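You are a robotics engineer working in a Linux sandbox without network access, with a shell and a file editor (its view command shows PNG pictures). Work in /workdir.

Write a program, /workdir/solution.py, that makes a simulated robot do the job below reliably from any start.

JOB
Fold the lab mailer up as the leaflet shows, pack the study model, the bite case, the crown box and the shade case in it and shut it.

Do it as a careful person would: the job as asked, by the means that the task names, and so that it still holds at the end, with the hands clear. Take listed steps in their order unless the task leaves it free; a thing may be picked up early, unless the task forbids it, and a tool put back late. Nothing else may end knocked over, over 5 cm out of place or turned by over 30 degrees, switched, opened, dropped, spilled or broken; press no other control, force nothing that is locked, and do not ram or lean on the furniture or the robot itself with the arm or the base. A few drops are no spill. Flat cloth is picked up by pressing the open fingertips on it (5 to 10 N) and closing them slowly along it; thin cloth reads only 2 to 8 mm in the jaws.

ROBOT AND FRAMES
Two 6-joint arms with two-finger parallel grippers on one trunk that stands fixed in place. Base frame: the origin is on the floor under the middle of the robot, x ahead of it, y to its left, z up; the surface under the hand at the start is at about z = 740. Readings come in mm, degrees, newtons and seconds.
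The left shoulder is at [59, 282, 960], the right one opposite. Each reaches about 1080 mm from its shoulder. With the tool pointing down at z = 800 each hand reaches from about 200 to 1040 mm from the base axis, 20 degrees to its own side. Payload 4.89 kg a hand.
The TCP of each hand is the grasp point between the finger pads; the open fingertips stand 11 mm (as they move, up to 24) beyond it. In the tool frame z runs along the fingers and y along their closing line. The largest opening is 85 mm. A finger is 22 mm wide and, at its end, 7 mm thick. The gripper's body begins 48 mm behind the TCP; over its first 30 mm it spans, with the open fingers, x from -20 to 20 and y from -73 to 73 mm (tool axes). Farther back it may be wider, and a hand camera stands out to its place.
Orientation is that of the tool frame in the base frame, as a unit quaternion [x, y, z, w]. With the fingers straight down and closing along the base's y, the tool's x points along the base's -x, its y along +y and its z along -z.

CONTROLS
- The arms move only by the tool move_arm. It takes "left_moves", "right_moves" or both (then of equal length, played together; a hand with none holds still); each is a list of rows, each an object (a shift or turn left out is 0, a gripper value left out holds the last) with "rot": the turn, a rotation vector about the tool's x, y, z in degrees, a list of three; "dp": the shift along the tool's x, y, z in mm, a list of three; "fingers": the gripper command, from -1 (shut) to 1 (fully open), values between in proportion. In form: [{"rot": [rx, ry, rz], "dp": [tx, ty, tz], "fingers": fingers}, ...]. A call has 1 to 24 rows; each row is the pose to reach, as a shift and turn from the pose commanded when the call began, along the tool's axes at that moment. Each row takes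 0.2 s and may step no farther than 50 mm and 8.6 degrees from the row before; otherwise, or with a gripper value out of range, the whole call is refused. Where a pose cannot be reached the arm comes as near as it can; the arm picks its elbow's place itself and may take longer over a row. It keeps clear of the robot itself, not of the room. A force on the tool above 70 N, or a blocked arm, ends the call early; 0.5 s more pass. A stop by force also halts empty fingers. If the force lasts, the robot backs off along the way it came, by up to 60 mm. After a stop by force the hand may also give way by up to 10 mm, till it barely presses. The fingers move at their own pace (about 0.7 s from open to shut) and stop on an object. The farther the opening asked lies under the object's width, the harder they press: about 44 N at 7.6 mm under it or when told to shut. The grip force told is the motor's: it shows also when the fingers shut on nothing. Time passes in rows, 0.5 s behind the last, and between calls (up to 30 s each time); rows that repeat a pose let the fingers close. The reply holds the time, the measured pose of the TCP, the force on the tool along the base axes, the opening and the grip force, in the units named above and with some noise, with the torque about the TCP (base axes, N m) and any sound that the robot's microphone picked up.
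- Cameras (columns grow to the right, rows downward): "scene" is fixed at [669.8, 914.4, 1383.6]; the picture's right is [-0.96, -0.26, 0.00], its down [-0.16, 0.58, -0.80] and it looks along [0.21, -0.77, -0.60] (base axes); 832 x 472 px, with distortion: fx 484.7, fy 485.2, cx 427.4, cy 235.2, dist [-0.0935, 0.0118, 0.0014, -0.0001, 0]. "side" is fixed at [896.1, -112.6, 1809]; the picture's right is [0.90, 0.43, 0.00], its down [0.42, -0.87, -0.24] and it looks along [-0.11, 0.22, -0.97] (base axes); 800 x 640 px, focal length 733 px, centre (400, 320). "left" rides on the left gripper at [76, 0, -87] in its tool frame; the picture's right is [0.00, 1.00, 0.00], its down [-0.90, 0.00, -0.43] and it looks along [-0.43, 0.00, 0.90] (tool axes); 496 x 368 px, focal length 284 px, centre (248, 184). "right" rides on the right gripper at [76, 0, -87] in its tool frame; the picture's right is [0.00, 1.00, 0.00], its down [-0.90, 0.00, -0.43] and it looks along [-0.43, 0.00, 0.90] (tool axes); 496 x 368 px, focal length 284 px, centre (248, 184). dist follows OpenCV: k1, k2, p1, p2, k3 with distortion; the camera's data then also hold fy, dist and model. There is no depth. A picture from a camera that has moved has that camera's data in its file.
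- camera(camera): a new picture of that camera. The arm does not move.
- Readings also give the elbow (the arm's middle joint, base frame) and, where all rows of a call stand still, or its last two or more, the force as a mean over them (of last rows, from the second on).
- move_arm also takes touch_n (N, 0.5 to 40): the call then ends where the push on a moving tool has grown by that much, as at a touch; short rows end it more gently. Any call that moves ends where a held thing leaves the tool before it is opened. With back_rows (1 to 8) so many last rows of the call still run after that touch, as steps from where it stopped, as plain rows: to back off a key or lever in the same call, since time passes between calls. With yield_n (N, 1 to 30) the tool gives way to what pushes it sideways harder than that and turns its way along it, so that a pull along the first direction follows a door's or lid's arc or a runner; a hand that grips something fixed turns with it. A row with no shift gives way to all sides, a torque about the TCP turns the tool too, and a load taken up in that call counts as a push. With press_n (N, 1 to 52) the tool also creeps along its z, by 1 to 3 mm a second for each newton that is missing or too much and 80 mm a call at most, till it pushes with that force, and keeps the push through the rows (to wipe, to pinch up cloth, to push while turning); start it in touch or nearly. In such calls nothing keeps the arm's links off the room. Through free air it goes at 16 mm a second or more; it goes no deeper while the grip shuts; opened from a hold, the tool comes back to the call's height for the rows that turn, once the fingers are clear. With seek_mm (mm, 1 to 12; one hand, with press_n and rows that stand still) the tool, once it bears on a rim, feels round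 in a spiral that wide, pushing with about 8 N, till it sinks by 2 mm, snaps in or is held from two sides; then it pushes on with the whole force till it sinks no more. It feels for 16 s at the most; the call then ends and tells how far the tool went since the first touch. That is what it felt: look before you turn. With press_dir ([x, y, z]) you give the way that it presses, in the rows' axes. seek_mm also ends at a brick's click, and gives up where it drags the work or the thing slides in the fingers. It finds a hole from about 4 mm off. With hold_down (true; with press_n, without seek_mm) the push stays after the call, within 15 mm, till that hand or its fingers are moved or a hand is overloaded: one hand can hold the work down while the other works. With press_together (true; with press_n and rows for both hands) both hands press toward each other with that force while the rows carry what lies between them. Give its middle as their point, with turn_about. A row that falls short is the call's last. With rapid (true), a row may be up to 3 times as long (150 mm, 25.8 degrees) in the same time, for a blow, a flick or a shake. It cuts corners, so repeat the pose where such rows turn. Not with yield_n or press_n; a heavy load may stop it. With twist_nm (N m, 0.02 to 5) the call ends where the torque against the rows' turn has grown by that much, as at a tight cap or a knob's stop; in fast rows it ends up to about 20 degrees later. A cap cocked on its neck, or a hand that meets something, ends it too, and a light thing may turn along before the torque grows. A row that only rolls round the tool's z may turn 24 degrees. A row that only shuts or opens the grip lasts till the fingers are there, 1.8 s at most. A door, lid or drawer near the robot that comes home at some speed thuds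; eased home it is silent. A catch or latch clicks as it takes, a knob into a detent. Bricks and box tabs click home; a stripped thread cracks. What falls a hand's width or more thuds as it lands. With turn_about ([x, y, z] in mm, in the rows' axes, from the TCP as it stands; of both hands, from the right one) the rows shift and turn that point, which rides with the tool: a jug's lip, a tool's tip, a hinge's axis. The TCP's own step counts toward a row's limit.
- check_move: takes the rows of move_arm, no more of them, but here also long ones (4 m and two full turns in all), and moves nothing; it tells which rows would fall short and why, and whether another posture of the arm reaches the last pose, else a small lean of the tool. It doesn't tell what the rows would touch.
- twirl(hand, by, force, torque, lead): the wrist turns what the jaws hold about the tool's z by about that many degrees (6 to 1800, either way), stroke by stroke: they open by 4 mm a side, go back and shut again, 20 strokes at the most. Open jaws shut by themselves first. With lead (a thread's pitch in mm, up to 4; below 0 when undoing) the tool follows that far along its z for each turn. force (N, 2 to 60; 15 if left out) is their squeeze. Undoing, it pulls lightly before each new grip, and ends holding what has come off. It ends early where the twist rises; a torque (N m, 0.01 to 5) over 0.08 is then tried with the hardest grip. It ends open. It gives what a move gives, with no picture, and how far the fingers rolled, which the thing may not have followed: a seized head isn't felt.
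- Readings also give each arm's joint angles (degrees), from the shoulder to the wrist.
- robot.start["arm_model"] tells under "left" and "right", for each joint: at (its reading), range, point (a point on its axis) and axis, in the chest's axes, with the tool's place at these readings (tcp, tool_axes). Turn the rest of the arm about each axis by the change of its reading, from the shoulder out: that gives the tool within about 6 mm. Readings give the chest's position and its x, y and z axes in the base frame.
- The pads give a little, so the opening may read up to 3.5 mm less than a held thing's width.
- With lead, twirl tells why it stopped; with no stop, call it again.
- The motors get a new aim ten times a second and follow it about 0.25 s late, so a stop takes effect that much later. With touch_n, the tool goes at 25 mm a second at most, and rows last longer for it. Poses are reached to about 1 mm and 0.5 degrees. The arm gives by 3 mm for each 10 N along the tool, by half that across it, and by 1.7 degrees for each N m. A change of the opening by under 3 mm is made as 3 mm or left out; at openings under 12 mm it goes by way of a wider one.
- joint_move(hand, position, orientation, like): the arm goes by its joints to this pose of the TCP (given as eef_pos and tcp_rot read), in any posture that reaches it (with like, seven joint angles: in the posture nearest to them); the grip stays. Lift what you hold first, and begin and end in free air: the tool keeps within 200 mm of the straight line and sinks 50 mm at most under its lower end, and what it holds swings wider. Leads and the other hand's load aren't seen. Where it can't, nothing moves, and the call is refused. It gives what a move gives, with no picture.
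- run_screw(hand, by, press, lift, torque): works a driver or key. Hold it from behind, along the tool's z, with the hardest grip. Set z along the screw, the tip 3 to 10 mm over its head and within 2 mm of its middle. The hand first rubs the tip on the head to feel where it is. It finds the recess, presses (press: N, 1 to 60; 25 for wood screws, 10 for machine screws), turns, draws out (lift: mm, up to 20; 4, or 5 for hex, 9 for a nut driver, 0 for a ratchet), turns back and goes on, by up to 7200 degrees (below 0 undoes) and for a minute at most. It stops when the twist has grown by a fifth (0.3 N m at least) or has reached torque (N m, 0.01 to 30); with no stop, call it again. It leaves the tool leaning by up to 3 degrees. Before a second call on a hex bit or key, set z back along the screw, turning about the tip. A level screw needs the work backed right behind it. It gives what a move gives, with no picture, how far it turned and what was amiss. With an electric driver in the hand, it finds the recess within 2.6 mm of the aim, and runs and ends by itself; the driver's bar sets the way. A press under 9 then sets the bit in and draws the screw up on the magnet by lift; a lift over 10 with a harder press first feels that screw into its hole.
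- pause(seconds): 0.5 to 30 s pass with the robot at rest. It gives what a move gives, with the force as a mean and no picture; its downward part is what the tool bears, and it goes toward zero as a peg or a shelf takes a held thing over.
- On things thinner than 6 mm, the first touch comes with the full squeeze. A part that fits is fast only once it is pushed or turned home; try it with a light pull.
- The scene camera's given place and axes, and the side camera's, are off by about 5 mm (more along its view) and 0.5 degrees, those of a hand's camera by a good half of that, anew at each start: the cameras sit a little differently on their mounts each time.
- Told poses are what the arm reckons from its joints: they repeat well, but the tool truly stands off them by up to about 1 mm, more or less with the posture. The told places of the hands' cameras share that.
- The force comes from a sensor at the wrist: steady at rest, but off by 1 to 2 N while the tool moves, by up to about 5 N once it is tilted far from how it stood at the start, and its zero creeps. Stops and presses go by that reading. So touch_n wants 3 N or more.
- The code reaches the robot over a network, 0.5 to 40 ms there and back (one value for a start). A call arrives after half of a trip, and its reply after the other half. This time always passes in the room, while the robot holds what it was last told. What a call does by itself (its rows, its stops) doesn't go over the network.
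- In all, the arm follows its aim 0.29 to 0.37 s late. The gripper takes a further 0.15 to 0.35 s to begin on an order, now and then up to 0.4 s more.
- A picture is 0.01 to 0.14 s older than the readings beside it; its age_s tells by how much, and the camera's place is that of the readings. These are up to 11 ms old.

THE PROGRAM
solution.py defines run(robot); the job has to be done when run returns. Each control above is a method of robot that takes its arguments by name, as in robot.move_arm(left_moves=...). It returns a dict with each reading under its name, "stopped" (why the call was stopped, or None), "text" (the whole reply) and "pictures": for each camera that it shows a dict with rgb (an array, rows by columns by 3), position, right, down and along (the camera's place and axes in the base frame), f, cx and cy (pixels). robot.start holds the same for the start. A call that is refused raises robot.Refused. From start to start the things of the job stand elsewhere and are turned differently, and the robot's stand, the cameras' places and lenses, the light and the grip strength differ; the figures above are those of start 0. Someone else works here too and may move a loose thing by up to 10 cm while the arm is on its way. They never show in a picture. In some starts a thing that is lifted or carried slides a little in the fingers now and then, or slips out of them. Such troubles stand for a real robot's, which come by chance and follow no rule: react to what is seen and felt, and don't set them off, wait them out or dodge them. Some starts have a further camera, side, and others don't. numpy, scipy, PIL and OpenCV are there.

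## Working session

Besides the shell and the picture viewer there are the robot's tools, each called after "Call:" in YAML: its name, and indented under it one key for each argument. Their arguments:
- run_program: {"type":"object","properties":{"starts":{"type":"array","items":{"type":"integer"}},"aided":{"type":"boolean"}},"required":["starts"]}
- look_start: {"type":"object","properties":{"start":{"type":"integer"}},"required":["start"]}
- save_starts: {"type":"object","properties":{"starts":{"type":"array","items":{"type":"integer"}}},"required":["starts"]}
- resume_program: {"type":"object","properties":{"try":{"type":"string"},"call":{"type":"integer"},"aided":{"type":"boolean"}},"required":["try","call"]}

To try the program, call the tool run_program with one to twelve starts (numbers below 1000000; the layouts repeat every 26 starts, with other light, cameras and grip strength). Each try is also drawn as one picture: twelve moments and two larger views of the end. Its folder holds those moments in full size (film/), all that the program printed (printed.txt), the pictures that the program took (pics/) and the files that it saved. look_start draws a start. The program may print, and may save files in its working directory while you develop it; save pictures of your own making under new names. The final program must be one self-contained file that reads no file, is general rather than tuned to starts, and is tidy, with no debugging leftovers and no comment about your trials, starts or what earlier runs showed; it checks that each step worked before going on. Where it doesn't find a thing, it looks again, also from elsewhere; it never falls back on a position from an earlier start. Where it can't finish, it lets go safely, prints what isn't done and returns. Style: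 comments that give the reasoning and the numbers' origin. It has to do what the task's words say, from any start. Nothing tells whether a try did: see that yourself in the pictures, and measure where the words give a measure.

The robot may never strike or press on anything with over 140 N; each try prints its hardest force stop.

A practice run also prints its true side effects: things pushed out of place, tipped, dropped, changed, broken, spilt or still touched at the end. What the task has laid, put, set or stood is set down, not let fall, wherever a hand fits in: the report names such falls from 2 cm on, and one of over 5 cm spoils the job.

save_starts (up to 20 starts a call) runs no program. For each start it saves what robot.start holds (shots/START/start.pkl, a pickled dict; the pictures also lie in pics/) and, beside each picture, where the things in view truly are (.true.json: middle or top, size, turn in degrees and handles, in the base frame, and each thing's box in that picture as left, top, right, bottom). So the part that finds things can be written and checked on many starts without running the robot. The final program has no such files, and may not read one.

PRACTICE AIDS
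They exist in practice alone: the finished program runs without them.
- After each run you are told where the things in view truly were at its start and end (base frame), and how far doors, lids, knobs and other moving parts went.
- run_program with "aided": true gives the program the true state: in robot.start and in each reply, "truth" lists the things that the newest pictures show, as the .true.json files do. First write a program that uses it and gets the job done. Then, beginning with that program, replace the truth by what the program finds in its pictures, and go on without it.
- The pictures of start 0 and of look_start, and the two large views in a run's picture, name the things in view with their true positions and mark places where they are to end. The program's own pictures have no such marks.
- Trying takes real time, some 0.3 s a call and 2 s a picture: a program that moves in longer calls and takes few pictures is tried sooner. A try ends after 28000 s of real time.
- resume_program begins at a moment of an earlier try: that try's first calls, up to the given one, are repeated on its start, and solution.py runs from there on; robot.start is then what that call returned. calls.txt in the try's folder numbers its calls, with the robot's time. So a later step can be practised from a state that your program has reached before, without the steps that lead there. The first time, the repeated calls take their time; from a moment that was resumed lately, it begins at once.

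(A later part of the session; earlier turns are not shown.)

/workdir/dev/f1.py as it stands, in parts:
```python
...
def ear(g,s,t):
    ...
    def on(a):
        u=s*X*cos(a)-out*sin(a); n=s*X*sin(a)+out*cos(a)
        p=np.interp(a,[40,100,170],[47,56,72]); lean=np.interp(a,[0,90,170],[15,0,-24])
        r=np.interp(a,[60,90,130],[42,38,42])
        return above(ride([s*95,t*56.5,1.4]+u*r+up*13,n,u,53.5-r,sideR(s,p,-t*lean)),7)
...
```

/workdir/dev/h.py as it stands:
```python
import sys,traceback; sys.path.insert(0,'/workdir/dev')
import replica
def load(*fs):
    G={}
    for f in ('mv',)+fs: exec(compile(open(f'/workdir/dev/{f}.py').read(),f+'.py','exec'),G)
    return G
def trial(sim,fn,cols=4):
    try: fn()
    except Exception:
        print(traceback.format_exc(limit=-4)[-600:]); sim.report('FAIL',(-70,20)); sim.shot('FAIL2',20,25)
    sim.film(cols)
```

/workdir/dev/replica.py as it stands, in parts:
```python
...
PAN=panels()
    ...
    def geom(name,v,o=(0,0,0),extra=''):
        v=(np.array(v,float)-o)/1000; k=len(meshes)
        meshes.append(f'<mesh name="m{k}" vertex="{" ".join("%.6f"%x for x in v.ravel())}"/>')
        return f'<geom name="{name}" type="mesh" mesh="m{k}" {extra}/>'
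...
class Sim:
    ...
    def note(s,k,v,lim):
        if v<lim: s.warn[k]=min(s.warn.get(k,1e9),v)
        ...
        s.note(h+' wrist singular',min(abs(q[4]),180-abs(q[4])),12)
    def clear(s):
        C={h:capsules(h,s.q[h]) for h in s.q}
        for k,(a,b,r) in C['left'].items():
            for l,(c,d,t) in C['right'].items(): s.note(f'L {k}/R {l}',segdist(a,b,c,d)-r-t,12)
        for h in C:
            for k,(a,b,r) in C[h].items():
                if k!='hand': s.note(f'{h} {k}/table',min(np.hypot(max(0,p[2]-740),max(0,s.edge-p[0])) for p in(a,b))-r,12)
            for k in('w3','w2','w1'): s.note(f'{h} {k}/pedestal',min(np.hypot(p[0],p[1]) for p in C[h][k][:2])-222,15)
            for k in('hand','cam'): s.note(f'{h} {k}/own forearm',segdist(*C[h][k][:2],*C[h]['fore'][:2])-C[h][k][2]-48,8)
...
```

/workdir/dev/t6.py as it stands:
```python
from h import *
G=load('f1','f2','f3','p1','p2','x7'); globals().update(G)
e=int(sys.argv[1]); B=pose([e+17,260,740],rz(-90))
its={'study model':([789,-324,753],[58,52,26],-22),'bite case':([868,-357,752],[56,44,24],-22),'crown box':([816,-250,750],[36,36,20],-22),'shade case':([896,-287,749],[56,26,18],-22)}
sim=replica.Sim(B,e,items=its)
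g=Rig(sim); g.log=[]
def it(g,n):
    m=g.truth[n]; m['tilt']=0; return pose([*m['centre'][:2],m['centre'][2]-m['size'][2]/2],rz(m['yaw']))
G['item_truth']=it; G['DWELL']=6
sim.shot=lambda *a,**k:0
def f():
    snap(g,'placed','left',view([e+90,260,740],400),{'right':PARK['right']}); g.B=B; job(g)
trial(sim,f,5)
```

```bash
cd /workdir/dev; time python t6.py 565 2>&1 | cut -c1-260 | head -90
```

```text
== seesaw t=7 [581.4 260.  744.8] yaw -90.0 
     touch: R pad > front wall 1
== rests t=10 [581.7 260.  743.6] yaw -90.0 
     touch: R pad > front wall 0, L backing > tuck flap 0
== held t=13 [582.  260.  741.4] yaw -90.0 BW=7/7 lid=5/5
     touch: L backing > tuck flap 2, R pad > base 36
== 70 t=15 [582.1 260.2 741.4] yaw -89.8 BW=63/63 lid=6/9
     touch: R pad > base 42, L backing > tuck flap 4, L pad > tuck flap 2
== 135 t=19 [581.1 260.6 741.3] yaw -89.6 BW=140/140 lid=-8/9 LBE=-11/11 RBE=-11/11
     touch: R pad > base 37, L pad > tuck flap 2, L pad > lid 29, R housing > lid 4, L pad > back wall 5
== back t=28 [576.8 264.  741.4] yaw -90.9 BW=79/140 lid=-0/9 LBE=-2/13 RBE=-4/15
     touch: R pad > base 39, L pad > back wall 18, L pad > lid 16, R housing > lid 2
== back t=32 [577.3 264.2 741.4] yaw -90.7 BW=79/140 lid=-0/9 LBE=-2/13 RBE=-4/15
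     touch: R pad > base 38
== under t=47 [577.7 264.2 741.4] yaw -90.5 BW=74/140 lid=-0/9 LBE=-2/13 RBE=-4/15
     touch: R pad > base 38, R pad > front wall 0, L housing > lid 0, L pad > base 17, L housing > back wall 0, R knuckle > front wall 2, R coupler > front wall 2
== 135 t=52 [578.6 264.1 741.4] yaw -90.7 FW=142/142 BW=74/140 lid=-0/9 LFE=-11/11 LBE=-2/13 RFE=-11/11 RBE=-4/15
     touch: L pad > base 26, R knuckle > front wall 2, R coupler > front wall 2, L housing > back wall 1, R pad > front wall 30, L backing > base 6
     WARN: L cam/R hand 9, L hand/R hand 9
== front t=61 [578.5 263.5 741.4] yaw -91.0 FW=83/142 BW=75/140 lid=-0/9 LFE=-1/12 LBE=-2/13 RFE=-1/11 RBE=-4/15
     touch: L pad > base 28, L backing > base 6, R pad > front wall 29, L housing > back wall 0
     WARN: L hand/R hand 9, L cam/R hand 9
== walls t=67 [578.9 263.6 741.5] yaw -91.2 FW=83/142 BW=79/140 lid=-0/9 LFE=-1/12 LBE=-2/13 RFE=-1/11 RBE=-4/15
     touch: L pad > base 17, L housing > back wall 0, L housing > lid 0
== 90 t=81 [578.6 263.8 741.4] yaw -91.2 FW=83/142 BW=83/140 lid=-0/9 LFE=-1/12 LBE=-2/13 RFE=-1/11 RBE=89/90
     touch: L pad > base 41, R pad > R back ear 4, R backing > R back ear 2
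== 165 t=86 [581.6 264.6 741.4] yaw -87.7 FW=83/142 BW=75/140 lid=-0/9 LFE=-1/12 LBE=-2/13 RFE=-1/11 RBE=155/155 RLW=26/55
     touch: L pad > base 39, R backing > R back ear 2, R housing > R lid wing 16, R pad > R back ear 2
== ear t=88 [581.5 264.5 741.3] yaw -87.6 FW=83/142 BW=79/140 lid=-0/9 LFE=-1/12 LBE=-2/13 RFE=-1/11 RBE=88/155 RLW=26/55
     touch: L pad > base 38, R pad > R back ear 2, R backing > R back ear 1
== 90 t=92 [597.  268.2 742.2] yaw -77.9 FW=104/142 BW=79/140 lid=-0/9 LFE=-1/12 LBE=-2/13 RFE=12/12 RBE=88/155 RLW=26/55
     touch: L pad > base 42, R pad > R front ear 19
== 165 t=98 [599.4 284.5 742.3] yaw -74.8 FW=105/142 BW=79/140 lid=-0/9 LFE=-1/12 LBE=-2/13 RFE=12/12 RBE=88/155 RLW=26/55
     touch: L pad > base 40, R pad > R front ear 18, R pad > front wall 32, R link > R front ear 7, R link > front wall 12
== ear t=100 [599.7 284.1 741.4] yaw -74.4 FW=83/142 BW=79/140 lid=-0/9 LFE=-1/12 LBE=-2/13 RFE=2/12 RBE=88/155 RLW=26/55
     touch: L pad > base 40, R link > front wall 7, R link > R front ear 5
== 90 t=109 [571.9 288.3 741.4] yaw -55.6 FW=73/142 BW=91/140 lid=-1/9 LFE=-1/12 LBE=-2/13 RFE=2/12 RBE=88/155 RLW=26/55
     touch: L pad > base 37, R coupler > front wall 1, R pad > base 37, L pad > L back ear 9, L pad > back wall 16, L camera > L lid wing 1
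  STOP 58 the force on the tool passed its limit
k (most recent call last):
  File "f1.py", line 63, in ears
    ear(g,s,1); ear(g,s,-1)
    ~~~^^^^^^^
  File "f1.py", line 57, in ear
    g.go({f:[on(a) for a in span(90,(168 if t>0 else 163),8)]},hold=3); g.wait(2); g.rep('165')
    ~~~~^^^^^^^^^^^^^^^^^^^^^^^^^^^^^^^^^^^^^^^^^^^^^^^^^^^^^^^^^^^^^^
  File "mv.py", line 93, in go
    return s.play(paths,**kw)
           ~~~~~~^^^^^^^^^^^^
  File "mv.py", line 70, in play
    if 'limit' in why or 'blocked' in why: raise SystemError('force stop')
                                           ^^^^^^^^^^^^^^^^^^^^^^^^^^^^^^^
SystemError: force stop

== FAIL t=112 [569.2 258.5 741.3] yaw -51.3 FW=83/142 BW=91/140 lid=23/25 LFE=-1/12 LBE=-2/13 LLW=-6/14 RFE=2/12 RBE=88/155 RLW=26/55
     touch: R pad > base 40, R coupler > front wall 1, L pad > back wall 18, L camera > L lid wing 23, L stalk > L lid wing 52, L coupler > lid 35, R housing > lid 6
real	0m17.345s
user	0m17.378s
sys	0m0.090s
```

```bash
cd /workdir; cat runs/031_start23/printed.txt | cut -c1-220 | head -60
```

```text
[4] seesaw t=27 [588.0, 258.0, 745.0] -90.0 12  | F [-2.6  1.8  0.6] [-3.7 -2.7  2.1] 0.0 0.0
[6] rests t=31 [588.0, 258.0, 744.0] -90.0 8  | F [-2.6  2.1  0.1] [-3.6 -2.8  1.1] 0.0 0.0
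[8] held t=34 [589.0, 258.0, 741.0] -91.0 0 BW=7 lid=5 | F [-4.1  1.7 -0.4] [ 2.1 -4.3 30.1] 0.0 0.0
[9] 70 t=38 [589.0, 258.0, 741.0] -91.0 0 BW=60 lid=11 | F [-1.6  2.5  1.5] [ 2.2 -4.6 33.5] 0.0 0.0
[10] 135 t=43 [589.0, 258.0, 741.0] -91.0 0 BW=141 LBE=-13 lid=-6 | F [-0.2 10.9  5.4] [ 1.7 -4.7 32.7] 0.0 0.0
[12] back t=61 [588.0, 258.0, 741.0] -91.0 0 BW=83 | F [-1.3  1.4  1.6] [ 2.  -5.2 35.1] 0.0 0.0
[13] BW t=61 [588.0, 258.0, 741.0] -91.0 0 BW=83 | F [-1.3  1.4  1.6] [ 2.  -5.2 35.1] 0.0 0.0
[18] under t=73 [588.0, 258.0, 741.0] -91.0 0 BW=81 | F [ 1.3 -5.3 35.4] [-3.8 -3.4  1.5] 0.0 0.0
[20] 135 t=79 [589.0, 258.0, 741.0] -91.0 0 BW=81 FW=140 LFE=-10 RFE=-10 | F [ 1.  -3.9 34.8] [ -0.2 -10.2   6.8] 0.0 0.0
[22] front t=98 [589.0, 258.0, 741.0] -91.0 0 BW=81 FW=84 | F [ 0.6 -2.9 34.3] [-3.7 -2.8  1.5] 0.0 0.0
[23] FW t=98 [589.0, 258.0, 741.0] -91.0 0 BW=81 FW=84 | F [ 0.6 -2.9 34.3] [-3.7 -2.8  1.5] 0.0 0.0
[29] 90 t=110 [589.0, 258.0, 741.0] -91.0 0 BW=82 FW=84 RBE=89 | F [ 0.7 -6.8 36.3] [-1.4 -1.2  1.2] 0.0 0.0
[30] 165 t=114 [589.0, 258.0, 741.0] -91.0 0 BW=73 FW=84 RBE=162 | F [ 0.1 -6.6 36.2] [-1.9 -2.7  0.7] 0.0 0.0
[31] ear t=116 [589.0, 258.0, 741.0] -91.0 0 BW=73 FW=84 RBE=86 | F [-1.4 -4.9 35.4] [-2.5 -1.4  0.6] 0.0 0.0
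[33] 90 t=121 [589.0, 258.0, 741.0] -91.0 0 BW=73 FW=84 RBE=86 RFE=90 | F [-0.7 -4.5 35.2] [-0.8 -1.2  1. ] 0.0 0.0
[34] 165 t=125 [589.0, 258.0, 741.0] -91.0 0 BW=73 FW=77 RBE=86 RFE=159 | F [-0.8 -4.3 35.6] [-0.5  1.1  1.1] 0.0 0.0
[35] ear t=128 [589.0, 258.0, 741.0] -91.0 0 BW=73 FW=77 RBE=86 RFE=85 | F [-1.2 -4.3 35.3] [-2.7 -1.8  0.7] 0.0 0.0
[36] E1 t=128 [589.0, 258.0, 741.0] -91.0 0 BW=73 FW=77 RBE=86 RFE=85 | F [-1.2 -4.3 35.3] [-2.7 -1.8  0.7] 0.0 0.0
[42] 90 t=142 [590.0, 259.0, 741.0] -91.0 0 BW=83 FW=77 LBE=90 RBE=86 RFE=85 | F [-2.3  1.7  0. ] [ 7.3 -8.2 35. ] 0.0 0.0
[43] 165 t=146 [590.0, 259.0, 741.0] -91.0 0 BW=74 FW=77 LBE=163 RBE=86 RFE=85 | F [-1.   0.5 -1.4] [ 7.2 -7.8 34.9] 0.0 0.0
[44] ear t=148 [590.0, 259.0, 741.0] -91.0 0 BW=74 FW=77 LBE=86 RBE=86 RFE=85 | F [-1.1  1.1  0.2] [ 7.  -7.3 34.9] 0.0 0.0
[46] 90 t=153 [590.0, 259.0, 741.0] -91.0 0 BW=74 FW=84 LBE=86 LFE=91 RBE=86 RFE=85 | F [-2.8  0.9 -0.5] [ 6.4 -7.1 34.9] 0.0 0.0
[47] 165 t=157 [590.0, 259.0, 741.0] -91.0 0 BW=74 FW=78 LBE=86 LFE=161 RBE=86 RFE=85 | F [-0.5  0.9  2.2] [ 6.1 -6.8 34.5] 0.0 0.0
[48] ear t=160 [590.0, 259.0, 741.0] -91.0 0 BW=74 FW=78 LBE=86 LFE=86 RBE=86 RFE=85 | F [-1.5  1.5 -0.2] [ 6.7 -7.  34.9] 0.0 0.0
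[49] ears done t=160 [590.0, 259.0, 741.0] -91.0 0 BW=74 FW=78 LBE=86 LFE=86 RBE=86 RFE=85 | F [-1.5  1.5 -0.2] [ 6.7 -7.  34.9] 0.0 0.0
```

```bash
cd /workdir/dev; python - <<'E'
import re
s=open('replica.py').read()
s=s.replace("""    def clear(s):
""","""    def clear(s):
        for h in s.q:
            for k in('housing','camera','stalk','wrist'):
                for n in PAN: s.note(f'{h[0].upper()} {k}~{n}',1000*mujoco.mj_geomDistance(s.m,s.d,s.m.geom(f'{h} {k}').id,s.m.geom(n).id,.02,None),12)
""")
open('replica.py','w').write(s)
s=open('f1.py').read()
s=s.replace("lean=np.interp(a,[0,90,170],[15,0,-24])","lean=np.interp(a,[0,90,170],[15,-12 if t>0 else 0,-26 if t>0 else -24])")
open('f1.py','w').write(s)
E
time python t6.py 565 2>&1 | cut -c1-260 | grep -v '^\[' | head -170
```

```text
== seesaw t=7 [581.4 260.  744.8] yaw -90.0 
     touch: R pad > front wall 1
== rests t=10 [581.7 260.  743.6] yaw -90.0 
     touch: R pad > front wall 0, L backing > tuck flap 0
== held t=13 [582.  260.  741.4] yaw -90.0 BW=7/7 lid=5/5
     touch: L backing > tuck flap 2, R pad > base 36
== 70 t=15 [582.1 260.2 741.4] yaw -89.8 BW=63/63 lid=6/9
     touch: R pad > base 42, L backing > tuck flap 4, L pad > tuck flap 2
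== 135 t=19 [581.1 260.6 741.3] yaw -89.6 BW=140/140 lid=-8/9 LBE=-11/11 RBE=-11/11
     touch: R pad > base 37, L pad > tuck flap 2, L pad > lid 29, R housing > lid 4, L pad > back wall 5
     WARN: R housing~tuck flap 0, R housing~lid -0
== back t=28 [576.8 264.  741.4] yaw -90.9 BW=79/140 lid=-0/9 LBE=-2/13 RBE=-4/15
     touch: R pad > base 39, L pad > back wall 18, L pad > lid 16, R housing > lid 2
     WARN: L camera~tuck flap 8, L camera~left lid wing 11, R housing~lid -0, R housing~tuck flap 6, R camera~front wall 0
== back t=32 [577.3 264.2 741.4] yaw -90.7 BW=79/140 lid=-0/9 LBE=-2/13 RBE=-4/15
     touch: R pad > base 38
     WARN: R camera~front wall 0
== under t=47 [577.7 264.2 741.4] yaw -90.5 BW=74/140 lid=-0/9 LBE=-2/13 RBE=-4/15
     touch: R pad > base 38, R pad > front wall 0, L housing > lid 0, L pad > base 17, L housing > back wall 0, R knuckle > front wall 2, R coupler > front wall 2
     WARN: R camera~front wall 0, L housing~lid -0, L housing~left lid wing 0, L housing~back wall -0
== 135 t=52 [578.6 264.1 741.4] yaw -90.7 FW=142/142 BW=74/140 lid=-0/9 LFE=-11/11 LBE=-2/13 RFE=-11/11 RBE=-4/15
     touch: L pad > base 26, R knuckle > front wall 2, R coupler > front wall 2, L housing > back wall 1, R pad > front wall 30, L backing > base 6
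     WARN: L housing~back wall -0, L housing~lid 0, L housing~left lid wing 0, L camera~front wall 5, L cam/R hand 9, L hand/R hand 9
== front t=61 [578.5 263.5 741.4] yaw -91.0 FW=83/142 BW=75/140 lid=-0/9 LFE=-1/12 LBE=-2/13 RFE=-1/11 RBE=-4/15
     touch: L pad > base 28, L backing > base 6, R pad > front wall 29, L housing > back wall 0
     WARN: L housing~back wall -0, L housing~lid 0, L housing~left lid wing 0, L hand/R hand 9, L cam/R hand 9, L camera~front wall 0
== walls t=67 [578.9 263.6 741.5] yaw -91.2 FW=83/142 BW=79/140 lid=-0/9 LFE=-1/12 LBE=-2/13 RFE=-1/11 RBE=-4/15
     touch: L pad > base 17, L housing > back wall 0, L housing > lid 0
     WARN: L housing~back wall -0, L housing~lid 0, L housing~left lid wing 4, L camera~front wall 5
== 90 t=81 [578.6 263.8 741.3] yaw -91.2 FW=83/142 BW=83/140 lid=-0/9 LFE=-1/12 LBE=-2/13 RFE=-1/11 RBE=90/90
     touch: L pad > base 41, R pad > R back ear 4, R backing > R back ear 2
     WARN: L housing~lid 6
== 165 t=86 [579.5 264.  741.4] yaw -90.4 FW=83/142 BW=74/140 lid=-0/9 LFE=-1/12 LBE=-2/13 RFE=-1/11 RBE=161/162
     touch: L pad > base 39, R backing > R back ear 2, R pad > R back ear 3
     WARN: R camera~front wall 0
== ear t=88 [579.6 264.  741.4] yaw -90.2 FW=83/142 BW=79/140 lid=-0/9 LFE=-1/12 LBE=-2/13 RFE=-1/11 RBE=91/162
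     touch: L pad > base 40, R pad > R back ear 2, R backing > R back ear 0
== 90 t=92 [580.4 264.1 741.4] yaw -89.4 FW=88/142 BW=79/140 lid=-0/9 LFE=-1/12 LBE=-2/13 RFE=90/90 RBE=91/162
     touch: L pad > base 39, R pad > R front ear 4, R backing > R front ear 2
== 165 t=98 [580.1 264.1 741.4] yaw -89.3 FW=75/142 BW=79/140 lid=-0/9 LFE=-1/12 LBE=-2/13 RFE=163/163 RBE=91/162
     touch: L pad > base 40, R backing > R front ear 4, R pad > R front ear 3
     WARN: R housing~right back ear 0, R housing~right lid wing 0
== ear t=100 [580.2 264.1 741.3] yaw -89.2 FW=83/142 BW=79/140 lid=-0/9 LFE=-1/12 LBE=-2/13 RFE=92/163 RBE=91/162
     touch: L pad > base 38, R pad > R front ear 2
== 90 t=109 [580.1 263.8 741.4] yaw -89.4 FW=83/142 BW=82/140 lid=-0/9 LFE=-1/12 LBE=91/91 RFE=92/163 RBE=91/162
     touch: L pad > base 36, R pad > base 36, L pad > L back ear 3, L backing > L back ear 2
     WARN: R housing~lid 0
== 165 t=115 [581.  263.6 741.4] yaw -90.3 FW=83/142 BW=74/140 lid=-0/9 LFE=-1/12 LBE=162/163 RFE=92/163 RBE=91/162
     touch: R pad > base 35, L backing > L back ear 4, L pad > L back ear 3
     WARN: L housing~left lid wing 12
== ear t=117 [581.2 263.5 741.4] yaw -90.5 FW=83/142 BW=79/140 lid=-0/9 LFE=-1/12 LBE=91/163 RFE=92/163 RBE=91/162
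     touch: R pad > base 36, L pad > L back ear 2, L backing > L back ear 0
== 90 t=121 [581.8 263.4 741.4] yaw -91.2 FW=88/142 BW=79/140 lid=-0/9 LFE=89/89 LBE=91/163 RFE=92/163 RBE=91/162
     touch: R pad > base 37, L pad > L front ear 3, L backing > L front ear 2
== 165 t=126 [581.6 263.4 741.4] yaw -91.3 FW=75/142 BW=79/140 lid=-0/9 LFE=162/162 LBE=91/163 RFE=92/163 RBE=91/162
     touch: R pad > base 36, L backing > L front ear 3, L pad > L front ear 2
== ear t=128 [581.8 263.4 741.4] yaw -91.5 FW=83/142 BW=79/140 lid=-0/9 LFE=92/162 LBE=91/163 RFE=92/163 RBE=91/162
     touch: R pad > base 35, L pad > L front ear 2
     WARN: L housing~left lid wing 0
== ears t=134 [581.8 263.5 741.5] yaw -91.5 FW=83/142 BW=79/140 lid=-0/9 LFE=92/162 LBE=91/163 RFE=92/163 RBE=91/162
     touch: R pad > base 34
== on ears t=147 [581.5 263.4 741.3] yaw -91.5 FW=84/142 BW=79/140 lid=-0/9 LFE=92/162 LBE=91/163 RFE=92/163 RBE=91/162
     touch: R pad > base 40, L pad > L front ear 18
== raised t=150 [581.3 263.4 741.3] yaw -91.3 FW=91/142 BW=86/140 lid=-0/9 LFE=92/162 LBE=90/163 RFE=92/163 RBE=91/162
     touch: R pad > base 37, L pad > L front ear 18, L pad > L back ear 7
     WARN: R housing~lid 11
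== left t=151 [581.3 263.4 741.4] yaw -91.3 FW=83/142 BW=79/140 lid=-0/9 LFE=92/162 LBE=91/163 RFE=92/163 RBE=91/162
     touch: R pad > base 39, L pad > L front ear 10, L pad > L back ear 7
     WARN: R housing~lid 11
== under t=155 [581.5 263.3 741.4] yaw -91.3 FW=83/142 BW=79/140 lid=-0/9 LFE=92/162 LBE=91/163 RFE=92/163 RBE=91/162
     touch: R pad > base 38
== up t=159 [581.4 263.2 741.4] yaw -91.1 FW=83/142 BW=79/140 lid=-0/9 LFE=92/162 LBE=91/163 LOW=91/91 LWT=4/7 LIW=3/7 RFE=92/163 RBE=91/162
     touch: R pad > base 40, L backing > L inner wall 3, L pad > L inner wall 2
== opened t=161 [581.3 263.2 741.4] yaw -91.0 FW=83/142 BW=79/140 lid=-0/9 LFE=92/162 LBE=91/163 LOW=88/91 LWT=4/7 LIW=3/7 RFE=92/163 RBE=91/162
     touch: R pad > base 38, L pad > L inner wall 2
== 60 t=163 [581.3 263.1 741.4] yaw -90.9 FW=79/142 BW=76/140 lid=0/9 LFE=111/162 LBE=106/163 LOW=94/96 LWT=44/44 LIW=8/10 RFE=92/163 RBE=91/162
     touch: R pad > base 37, L pad > L inner wall 4
== vertical t=165 [581.4 263.  741.4] yaw -90.9 FW=78/142 BW=79/140 lid=-0/9 LFE=96/162 LBE=96/163 LOW=90/96 LWT=67/70 LIW=44/44 RFE=92/163 RBE=91/162
     touch: R pad > base 49, L pad > L inner wall 6, L knuckle > R driver 7, L knuckle > R coupler 7
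== down t=167 [581.3 263.  741.4] yaw -90.8 FW=78/142 BW=80/140 lid=-0/9 LFE=90/162 LBE=90/163 LOW=89/96 LWT=60/70 LIW=84/84 RFE=92/163 RBE=91/162
     touch: R pad > base 52, L pad > L inner wall 4, L knuckle > R driver 7, L knuckle > R coupler 7, L pad > L outer wall 6, L coupler > R driver 9, L coupler > R coupler 8
== leaned t=168 [581.3 263.  741.3] yaw -90.8 FW=79/142 BW=81/140 lid=-0/9 LFE=92/162 LBE=91/163 LOW=89/96 LWT=62/70 LIW=97/102 RFE=92/163 RBE=91/162
     touch: R pad > base 38, L pad > L outer wall 5, L pad > L inner wall 4, L link > L outer wall 5, L coupler > R coupler 12, L palm > L wall top 13
== pinch t=170 [581.6 262.8 741.5] yaw -91.1 FW=79/142 BW=81/140 lid=-0/9 LFE=90/162 LBE=89/163 LOW=90/96 LWT=57/70 LIW=123/123 RFE=92/163 RBE=91/162
     touch: R pad > base 38, L link > L outer wall 4, L palm > L wall top 13, L pad > L inner wall 43, L coupler > R coupler 3, L pad > L outer wall 19
     WARN: L camera~left front ear 0
== pinch2 t=171 [581.2 262.9 741.3] yaw -91.0 FW=79/142 BW=82/140 lid=-0/9 LFE=90/162 LBE=89/163 LOW=90/96 LWT=60/70 LIW=120/123 RFE=92/163 RBE=91/162
     touch: R pad > base 38, L pad > L outer wall 14, L pad > L inner wall 22, L palm > L wall top 17
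   (latched left [-92.5   0.    4.5] )
  STOP 90 the force on the tool passed its limit
~^^^^^^^^^
  File "f1.py", line 95, in roll
    g.press(f,42,False); g.rep('pressed'); g.say('',f)
    ~~~~~~~^^^^^^^^^^^^
  File "mv.py", line 96, in press
    return s.play({h:[(s.cmd[h],s.w[h])]*4},press_n=n,hold_down=stay,press_dir=(s.cmd[h][:3,:3].T@[0,0,-1]).tolist())
           ~~~~~~^^^^^^^^^^^^^^^^^^^^^^^^^^^^^^^^^^^^^^^^^^^^^^^^^^^^^^^^^^^^^^^^^^^^^^^^^^^^^^^^^^^^^^^^^^^^^^^^^^^^
  File "mv.py", line 70, in play
    if 'limit' in why or 'blocked' in why: raise SystemError('force stop')
                                           ^^^^^^^^^^^^^^^^^^^^^^^^^^^^^^^
SystemError: force stop

== FAIL t=174 [581.3 263.6 741.2] yaw -91.2 FW=80/142 BW=83/140 lid=-0/9 LFE=89/162 LBE=89/163 LOW=89/96 LWT=90/90 LIW=91/123 RFE=92/163 RBE=91/162
     touch: R pad > base 47, L pad > L outer wall 23, L palm > L wall top 53, L pad > L inner wall 19
     WARN: R housing~lid 0, L camera~left front ear 0, L camera~front wall 0
real	0m26.606s
user	0m26.723s
sys	0m0.027s
```

```bash
cd /workdir; diff dev/f1_ok.py dev/f1.py; cat runs/032_start23/printed.txt | cut -c1-200; cat runs/033_start23/printed.txt | cut -c1-200; cat dev/x2.py dev/x3.py
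```

```text
51c51
<         p=np.interp(a,[40,100,170],[47,56,72]); lean=np.interp(a,[0,90,170],[15,0,-24])
---
>         p=np.interp(a,[40,100,170],[47,56,72]); lean=np.interp(a,[0,90,170],[15,-12 if t>0 else 0,-26 if t>0 else -24])
57c57
<     g.go({f:[on(a) for a in span(90,(168 if t>0 else 163),8)]},hold=3); g.rep('165')
---
>     g.go({f:[on(a) for a in span(90,(168 if t>0 else 163),8)]},hold=3); g.wait(2); g.rep('165')
75c75
< def roll(g,s,ease=lambda:0):
---
> def roll(g,s,last=False):
88c88
<     g.go({f:[over(b) for b in span(0,60,7)]}); g.rep('60',-90,25); ease()
---
>     g.go({f:[over(b) for b in span(0,60,7)]}); g.rep('60',-90,25)
93c93
<     g.go({f:[J(z,w) for z,w in zip(np.linspace(19,34,7),np.linspace(28,2,7))]},hold=3); g.rep('pinch',-90,35)
---
>     g.go({f:[J(z,w) for z,w in zip(np.linspace(19,31,7),np.linspace(28,2,7))]},hold=3); g.rep('pinch',-90,35)
96c96,98
<     g.go({f:J(25,6)},mm=6); g.go({f:(J(25,6)[0],60)},hold=1); g.go({f:(J(95,6)[0],60)}); g.rep('off',-90,35)
---
>     g.go({f:J(25,6)},mm=6)
>     if last: return
>     g.go({f:(J(25,6)[0],60)},hold=1); g.go({f:(J(95,6)[0],60)}); g.rep('off',-90,35)
98d99
<     notch(g,-1)
101,105c102,106
<         if s>0:
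<             g.go({f:shift(g.at(f),UP*80)})
<             g.go({f:(tip([s*190,-60,130],sideR(s,55)),0),h:(tip([-s*60,0,110],sideR(-s,88,14)),0)})
<             hold(g,h,-s*27,20,sideR(-s,83,14))
<         roll(g,s)
---
>         if s>0: g.go({f:shift(g.at(f),UP*80)})
>         g.go({f:(tip([s*190,-60,130],sideR(s,55)),0),h:(tip([-s*60,0,110],sideR(-s,88,14)),0)})
>         hold(g,h,-s*27,20,sideR(-s,83,14))
>         if s<0: notch(g,s)
>         roll(g,s,s>0)
[3] on ears t=165 [590.0, 259.0, 741.0] -91.0 0 BW=74 FW=82 LBE=86 RBE=86 RFE=85 | F [-0.5  1.1  3.1] [ 5.9 -5.7 34.5] 65.6 0.0
[4] raised t=174 [590.0, 259.0, 741.0] -91.0 0 BW=88 FW=92 LBE=86 RBE=86 RFE=85 | F [-0.1  0.2  5.7] [ 5.2 -5.2 34.3] 19.6 0.0
[5] left t=176 [590.0, 259.0, 741.0] -91.0 0 BW=83 FW=84 LBE=86 RBE=86 RFE=85 | F [-0.3  0.8 -0.6] [ 5.4 -5.2 34.4] 22.8 0.0
[6] under t=180 [590.0, 259.0, 741.0] -91.0 0 BW=83 FW=84 LBE=86 RBE=86 RFE=85 | F [-2.6  1.9  0.5] [ 4.8 -5.5 34. ] 0.0 0.0
[7] up t=184 [590.0, 259.0, 741.0] -91.0 0 BW=83 FW=84 LBE=89 LIW=6 LOW=89 LWT=7 RBE=86 RFE=85 | F [-3.8  2.6  1. ] [ 4.6 -5.1 34.3] 0.0 0.0
[8] opened t=187 [590.0, 259.0, 741.0] -91.0 0 BW=83 FW=84 LBE=89 LIW=4 LOW=88 LWT=4 RBE=86 RFE=85 | F [-3.3  2.6  1.6] [ 4.5 -5.  33.9] 52.4 0.0
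[9] 60 t=190 [590.0, 259.0, 741.0] -91.0 0 BW=83 FW=84 LBE=93 LIW=13 LOW=91 LWT=45 RBE=86 RFE=85 | F [-3.4  2.6  1.3] [ 4.5 -4.7 34.3] 52.4 0.0
[10] vertical t=192 [590.0, 259.0, 741.0] -91.0 0 BW=84 FW=84 LBE=92 LIW=25 LOW=90 LWT=86 RBE=86 RFE=85 | F [ 0.2 -0.6  1.7] [ 3.8 -4.6 34.2] 52.8 0.0
  STOP 11 stopped in row 10 (left hand): the held thing left the tool; the commanded pose is now the measured one
[12] down t=196 [590.0, 259.0, 741.0] -91.0 0 BW=84 FW=84 LBE=90 LIW=52 LOW=90 LWT=91 RBE=86 RFE=85 | F [ 0.7 -0.9  1.3] [ 4.2 -4.5 34.1] 34.4 0.0
[13] leaned t=199 [591.0, 260.0, 741.0] -91.0 0 BW=84 FW=84 LBE=89 LIW=73 LOW=89 LWT=91 RBE=86 RFE=85 | F [ 8.  -4.5  2.5] [ 2.8 -3.4 34. ] 22.0 0.0
[14] pinch t=200 [591.0, 260.0, 741.0] -91.0 0 BW=84 FW=84 LBE=89 LIW=83 LOW=89 LWT=84 RBE=86 RFE=85 | F [ 8.6 -3.6  8.6] [ 2.5 -3.2 33.1] 18.4 0.0
[15] press 12 t=203 [591.0, 260.0, 741.0] -91.0 0 BW=84 FW=84 LBE=89 LIW=84 LOW=89 LWT=83 RBE=86 RFE=85 | F [ 9.3 -3.6 36.3] [ 2.  -1.9 33.9] 18.8 0.0
[15]  left p [-92.1  25.5  47.3] err [ 3.1 -1.4 16.6] 1.9 F [ 9.3 -3.6 36.3] w 18.8 25.7
[16] press 8 t=205 [591.0, 260.0, 741.0] -91.0 0 BW=84 FW=84 LBE=90 LIW=110 LOW=90 LWT=69 RBE=86 RFE=85 | F [-2.4 -3.3 19.9] [ 2.6 -2.7 34.6] 10.4 0.0
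[16]  left p [-95.5  25.8  35.6] err [-0.3 -1.1  8.9] 0.7 F [-2.4 -3.3 19.9] w 10.4 14.5
   TEXT 17 heard: click, click
[17] press 4 t=206 [591.0, 260.0, 741.0] -91.0 0 BW=84 FW=84 LBE=90 LIW=94 LOW=90 LWT=87 RBE=86 RFE=85 | F [-2.3 -2.5 26.3] [ 2.5 -2.4 34.8] 9.6 0.0
[17]  left p [-95.8  25.8  33.6] err [-0.6 -1.1 10.9] 0.5 F [-2.3 -2.5 26.3] w 9.6 12.9
[18] press 1 t=208 [591.0, 260.0, 741.0] -91.0 0 BW=88 FW=88 LBE=90 LIW=91 LOW=90 LWT=89 RBE=86 RFE=85 | F [-1.2 -2.  30.5] [ 2.3 -2.3 34.4] 9.6 0.0
[18]  left p [-95.9  25.8  33.3] err [-0.7 -1.1 13.6] 0.4 F [-1.2 -2.  30.5] w 9.6 12.5
[19] press -2 t=209 [591.0, 260.0, 741.0] -91.0 0 BW=88 FW=88 LBE=90 LIW=88 LOW=90 LWT=92 RBE=86 RFE=85 | F [-1.  -1.7 37.8] [ 2.2 -1.9 34.3] 9.6 0.0
[19]  left p [-96.   25.8  33. ] err [-0.8 -1.1 16.3] 0.3 F [-1.  -1.7 37.8] w 9.6 12.5
[20] press -5 t=210 [591.0, 260.0, 741.0] -91.0 0 BW=88 FW=88 LBE=90 LIW=86 LOW=90 LWT=95 RBE=86 RFE=85 | F [-0.9 -1.1 45.7] [ 1.6 -1.8 33.8] 9.6 0.0
[20]  left p [-96.   25.8  32.6] err [-0.8 -1.1 18.9] 0.3 F [-0.9 -1.1 45.7] w 9.6 12.7
[23] off t=216 [592.0, 260.0, 741.0] -92.0 0 BW=88 FW=88 LBE=90 LIW=86 LOW=90 LWT=93 RBE=86 RFE=85 | F [-1.   1.1 -2.9] [ 1.6 -1.1 33.9] 59.6 0.0
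[28] under t=225 [590.0, 255.0, 741.0] -92.0 0 BW=88 FW=88 LBE=90 LIW=86 LOW=90 LWT=95 RBE=86 RFE=66 | F [ 6.4 -4.6 35.1] [-3.5 -2.3  1.4] 0.0 0.0
[29] up t=230 [590.0, 256.0, 741.0] -92.0 0 BW=88 FW=87 LBE=90 LIW=85 LOW=90 LWT=95 RBE=86 RFE=67 | F [ 5.4 -3.7 35.6] [-4.3 -2.1  1.9] 0.0 0.0
[30] opened t=232 [590.0, 256.0, 741.0] -92.0 0 BW=88 FW=87 LBE=90 LIW=85 LOW=90 LWT=95 RBE=86 RFE=67 | F [ 5.6 -3.2 35.5] [-4.4 -2.2  2.5] 0.0 52.0
[31] 60 t=235 [590.0, 256.0, 741.0] -92.0 0 BW=88 FW=87 LBE=90 LIW=85 LOW=90 LWT=95 RBE=87 RFE=67 | F [ 5.7 -3.2 35.4] [-2.3 -1.7  0.9] 0.0 52.0
[32] vertical t=237 [590.0, 256.0, 741.0] -92.0 0 BW=88 FW=87 LBE=90 LIW=85 LOW=90 LWT=95 RBE=87 RFE=67 | F [ 5.5 -3.3 35.5] [-0.2 -0.3  0.1] 0.0 52.0
[33] down t=240 [590.0, 256.0, 741.0] -92.0 0 BW=89 FW=87 LBE=90 LIW=85 LOW=90 LWT=95 RBE=90 RFE=67 | F [ 5.2 -3.1 35.3] [-0.4 -0.4  0.1] 0.0 33.6
[34] leaned t=244 [590.0, 256.0, 741.0] -92.0 0 BW=89 FW=88 LBE=90 LIW=85 LOW=90 LWT=95 RBE=86 RFE=66 | F [ 4.8 -2.8 35. ] [-1.7 -1.9 -0.2] 0.0 19.6
[35] pinch t=245 [590.0, 256.0, 741.0] -92.0 0 BW=89 FW=88 LBE=90 LIW=85 LOW=90 LWT=95 RBE=95 RFE=66 | F [ 4.5 -2.9 35.4] [ 0.8 -1.4  1.1] 0.0 6.0
[36] press 12 t=247 [590.0, 256.0, 741.0] -92.0 0 BW=89 FW=88 LBE=90 LIW=85 LOW=90 LWT=95 RBE=94 RFE=66 RWT=21 | F [ 4.4 -2.5 35. ] [ 1.3 -1.7  2.1] 0.0 6.0
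[36]  right p [96.5 27.7 31.1] err [1.3 0.8 0.4] 0.3 F [ 1.3 -1.7  2.1] w 6.0 1.6
[37] press 8 t=249 [590.0, 256.0, 741.0] -92.0 0 BW=89 FW=88 LBE=90 LIW=85 LOW=90 LWT=95 RBE=94 RFE=66 RWT=21 | F [ 4.3 -2.7 35.1] [ 1.5 -1.8  4.2] 0.0 6.0
[37]  right p [96.4 27.3 28.6] err [1.2 0.4 1.9] 0.3 F [ 1.5 -1.8  4.2] w 6.0 2.2
[38] press 4 t=250 [590.0, 256.0, 741.0] -92.0 0 BW=89 FW=88 LBE=90 LIW=85 LOW=90 LWT=95 RBE=94 RFE=66 RWT=21 | F [ 3.9 -2.2 34.5] [ 3.8 -2.8 12.8] 0.0 6.0
[38]  right p [96.3 27.2 28.3] err [1.1 0.3 5.6] 0.5 F [ 3.8 -2.8 12.8] w 6.0 1.8
[39] press 1 t=251 [590.0, 256.0, 741.0] -92.0 0 BW=89 FW=88 LBE=90 LIW=85 LOW=90 LWT=95 RBE=95 RFE=66 RWT=21 | F [ 3.4 -2.  34.6] [ 4.5 -3.1 16.3] 0.0 6.0
[39]  right p [96.2 27.1 28.2] err [1.  0.2 8.5] 0.7 F [ 4.5 -3.1 16.3] w 6.0 2.2
[40] press -2 t=253 [590.0, 256.0, 741.0] -92.0 0 BW=89 FW=88 LBE=90 LIW=85 LOW=90 LWT=95 RBE=95 RFE=66 RWT=21 | F [ 3.7 -1.7 34.2] [ 5.4 -3.9 21.7] 0.0 6.4
[40]  right p [96.  27.1 28.1] err [ 0.8  0.2 11.4] 0.8 F [ 5.4 -3.9 21.7] w 6.4 2.7
[41] press -5 t=254 [590.0, 256.0, 741.0] -92.0 0 BW=89 FW=88 LBE=90 LIW=85 LOW=90 LWT=95 RBE=95 RFE=66 RWT=21 | F [ 3.5 -1.2 33.8] [ 5.2 -6.1 26.9] 0.0 6.4
[41]  right p [96.  27.1 28.1] err [ 0.8  0.2 14.4] 0.9 F [ 5.2 -6.1 26.9] w 6.4 2.8
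[42] press -8 t=255 [590.0, 256.0, 741.0] -92.0 0 BW=89 FW=88 LBE=90 LIW=85 LOW=90 LWT=95 RBE=95 RFE=66 RWT=21 | F [ 3.2 -1.1 33.7] [ 6.  -6.7 32.7] 0.0 6.4
[42]  right p [96.  27.1 28. ] err [ 0.8  0.2 17.3] 1.2 F [ 6.  -6.7 32.7] w 6.4 2.8
[45] off t=260 [591.0, 256.0, 741.0] -92.0 0 BW=89 FW=88 LBE=90 LIW=85 LOW=90 LWT=95 RBE=86 RFE=66 RWT=21 | F [ 2.9 -1.7 34.7] [-1.6 -1.6 -0.1] 0.0 60.0
[46] end t=260 [591.0, 256.0, 741.0] -92.0 0 BW=89 FW=88 LBE=90 LFE=90 LIW=85 LOW=90 LWT=95 RBE=86 RFE=66 RWT=21 | F [ 2.9 -1.7 34.7] [-1.6 -1.6 -0.1] 0.0 60.0
[3] on ears t=165 [590.0, 259.0, 741.0] -91.0 0 BW=74 FW=82 LBE=86 LFE=85 RBE=86 RFE=85 | F [-0.8  1.   2.9] [ 5.9 -5.7 34.1] 65.6 0.0
[4] raised t=180 [590.0, 259.0, 741.0] -91.0 0 BW=87 FW=92 LBE=86 LFE=86 RBE=86 RFE=85 | F [ 0.1 -0.2  7. ] [ 4.6 -5.  34.1] 20.0 0.0
[5] left t=181 [590.0, 259.0, 741.0] -91.0 0 BW=83 FW=84 LBE=86 LFE=86 RBE=86 RFE=85 | F [-0.6  0.7 -0.8] [ 5.  -5.2 34.3] 23.2 0.0
[6] under t=186 [590.0, 259.0, 741.0] -91.0 0 BW=83 FW=84 LBE=86 LFE=86 RBE=86 RFE=85 | F [-2.5  2.  -0.1] [ 4.8 -5.2 33.9] 0.0 0.0
[7] up t=190 [590.0, 259.0, 741.0] -91.0 0 BW=83 FW=84 LBE=89 LFE=89 LIW=6 LOW=89 LWT=7 RBE=86 RFE=85 | F [-3.7  2.5  1. ] [ 4.5 -4.8 34. ] 0.0 0.0
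[8] opened t=192 [590.0, 259.0, 741.0] -91.0 0 BW=83 FW=84 LBE=89 LFE=89 LIW=4 LOW=87 LWT=5 RBE=86 RFE=85 | F [-3.9  2.6  1.7] [ 4.4 -4.8 34. ] 52.4 0.0
[9] 60 t=195 [590.0, 259.0, 741.0] -91.0 0 BW=83 FW=83 LBE=94 LFE=94 LIW=13 LOW=91 LWT=46 RBE=86 RFE=85 | F [-2.9  2.9  1.9] [ 3.9 -4.8 34.1] 52.4 0.0
[10] vertical t=198 [590.0, 259.0, 741.0] -91.0 0 BW=83 FW=84 LBE=93 LFE=93 LIW=25 LOW=90 LWT=86 RBE=86 RFE=85 | F [-0.1 -0.4  1.5] [ 3.5 -4.4 33.9] 52.4 0.0
[11] down t=199 [590.0, 260.0, 741.0] -91.0 0 BW=84 FW=84 LBE=92 LFE=92 LIW=52 LOW=90 LWT=89 RBE=86 RFE=85 | F [0.6 0.2 1.5] [ 4.2 -4.8 34.2] 36.4 0.0
[12] leaned t=201 [591.0, 259.0, 741.0] -91.0 0 BW=85 FW=85 LBE=91 LFE=91 LIW=66 LOW=90 LWT=94 RBE=86 RFE=85 | F [-3.1 -0.5  3.8] [ 4.  -3.6 34.1] 28.0 0.0
[13] pinch t=204 [593.0, 259.0, 743.0] -92.0 3 BW=84 FW=84 LBE=90 LFE=90 LIW=110 LOW=90 LWT=70 RBE=86 RFE=85 | F [  0.7  -0.9 -14.6] [ 3.7 -2.3 35.7] 9.6 0.0
   TEXT 14 heard: click, click
[14] pinch2 t=205 [592.0, 260.0, 741.0] -92.0 0 BW=84 FW=84 LBE=90 LFE=90 LIW=100 LOW=90 LWT=80 RBE=86 RFE=85 | F [-0.2  1.6  8.3] [ 1.6 -1.1 33. ] 9.6 0.0
[15] pressed t=207 [592.0, 260.0, 741.0] -92.0 0 BW=88 FW=88 LBE=90 LFE=90 LIW=87 LOW=90 LWT=93 RBE=86 RFE=85 | F [ 0.8  0.4 35.2] [-0.   0.4 32.8] 9.6 0.0
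[15]  left p [-95.2  27.1  32.4] err [0. 0. 0.] 0.0 F [ 0.8  0.4 35.2] w 9.6 8.8
[18] off t=213 [592.0, 260.0, 741.0] -92.0 0 BW=88 FW=88 LBE=90 LFE=90 LIW=87 LOW=90 LWT=92 RBE=86 RFE=85 | F [-1.3  0.9 -2.5] [ 1.8 -1.1 34.7] 60.4 0.0
[24] under t=222 [592.0, 259.0, 741.0] -92.0 0 BW=88 FW=88 LBE=90 LFE=90 LIW=87 LOW=90 LWT=92 RBE=86 RFE=85 | F [-1.8 -4.8 35.8] [-3.7 -2.4  1.4] 0.0 0.0
[25] up t=228 [592.0, 259.0, 741.0] -92.0 0 BW=88 FW=88 LBE=90 LFE=90 LIW=87 LOW=90 LWT=92 RBE=86 RFE=85 RIW=6 RWT=6 | F [-2.2 -4.7 35.9] [-3.9 -2.6  2.5] 0.0 0.0
[26] opened t=230 [592.0, 259.0, 741.0] -92.0 0 BW=88 FW=88 LBE=90 LFE=90 LIW=87 LOW=90 LWT=92 RBE=89 RFE=85 RIW=4 ROW=87 RWT=4 | F [-1.9 -4.7 35.8] [-3.9 -2.4  2.7] 0.0 52.8
[27] 60 t=233 [592.0, 259.0, 741.0] -92.0 0 BW=88 FW=88 LBE=90 LFE=90 LIW=87 LOW=90 LWT=92 RBE=90 RFE=90 RIW=13 ROW=90 RWT=46 | F [-1.9 -4.  35.9] [-1.4 -0.9  2.8] 0.0 52.8
[28] vertical t=235 [592.0, 259.0, 741.0] -92.0 0 BW=88 FW=88 LBE=90 LFE=90 LIW=87 LOW=90 LWT=92 RBE=89 RFE=89 RIW=9 ROW=89 RWT=97 | F [-3.6 -2.9 34.1] [ 7.2 -3.5  7.8] 0.0 52.0
[29] down t=237 [592.0, 259.0, 741.0] -92.0 0 BW=88 FW=88 LBE=90 LFE=90 LIW=87 LOW=90 LWT=92 RBE=90 RFE=90 RIW=42 ROW=90 RWT=99 | F [-1.9 -5.1 34.1] [-1.6  0.3  2.1] 0.0 36.4
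[30] leaned t=239 [593.0, 259.0, 741.0] -91.0 0 BW=88 FW=88 LBE=90 LFE=90 LIW=87 LOW=90 LWT=92 RBE=90 RFE=90 RIW=59 ROW=90 RWT=99 | F [-1.7 -3.9 33.2] [-1.6 -2.6  3.6] 0.0 28.8
[31] pinch t=241 [593.0, 259.0, 741.0] -91.0 0 BW=88 FW=88 LBE=90 LFE=90 LIW=87 LOW=90 LWT=92 RBE=90 RFE=90 RIW=110 ROW=90 RWT=70 | F [-1.5 -4.6 34.2] [ -5.   -0.8 -11.8] 0.0 9.2
[32] pinch2 t=243 [593.0, 259.0, 741.0] -91.0 0 BW=88 FW=88 LBE=90 LFE=90 LIW=87 LOW=90 LWT=92 RBE=90 RFE=90 RIW=107 ROW=90 RWT=73 | F [-2.4 -4.1 34.7] [ 2.6 -6.  16.1] 0.0 9.6
   TEXT 33 heard: click, click
[33] pressed t=245 [593.0, 259.0, 741.0] -91.0 0 BW=89 FW=88 LBE=90 LFE=90 LIW=87 LOW=90 LWT=92 RBE=90 RFE=90 RIW=90 ROW=90 RWT=90 | F [-2.4 -3.7 34.3] [ 2.7 -4.3 29.2] 0.0 9.6
[33]  right p [95.1 26.8 33.4] err [0. 0. 0.] 0.0 F [ 2.7 -4.3 29.2] w 9.6 7.8
[36] off t=249 [593.0, 259.0, 741.0] -91.0 0 BW=89 FW=88 LBE=90 LFE=90 LIW=87 LOW=90 LWT=92 RBE=90 RFE=90 RIW=90 ROW=90 RWT=89 | F [-2.2 -4.8 35.2] [-1.9 -1.3 -0.3] 0.0 60.0
[37] end t=249 [593.0, 259.0, 741.0] -91.0 0 BW=89 FW=88 LBE=90 LFE=90 LIW=87 LOW=90 LWT=92 RBE=90 RFE=90 RIW=90 ROW=90 RWT=89 | F [-2.2 -4.8 35.2] [-1.9 -1.3 -0.3] 0.0 60.0
def run(robot):
    g=Rig(robot); g.cam('side'); g.B=g.box(); g.w={'left':0,'right':0}; g.pressing={'right'}
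    rolls(g); g.cam('side'); g.rep('end')
def run(robot):
    g=Rig(robot); g.cam('side'); g.B=g.box(); g.w={'left':0,'right':6}; g.pressing={'left'}
    def again(t): g.cam('side'); g.rep(t); g.B=g.box()
    slide(g,1,[85,75,0]); again('slid'); lid_flaps(g); again('flaps'); shut(g); g.cam('side'); g.cam('left'); g.rep('end')
```

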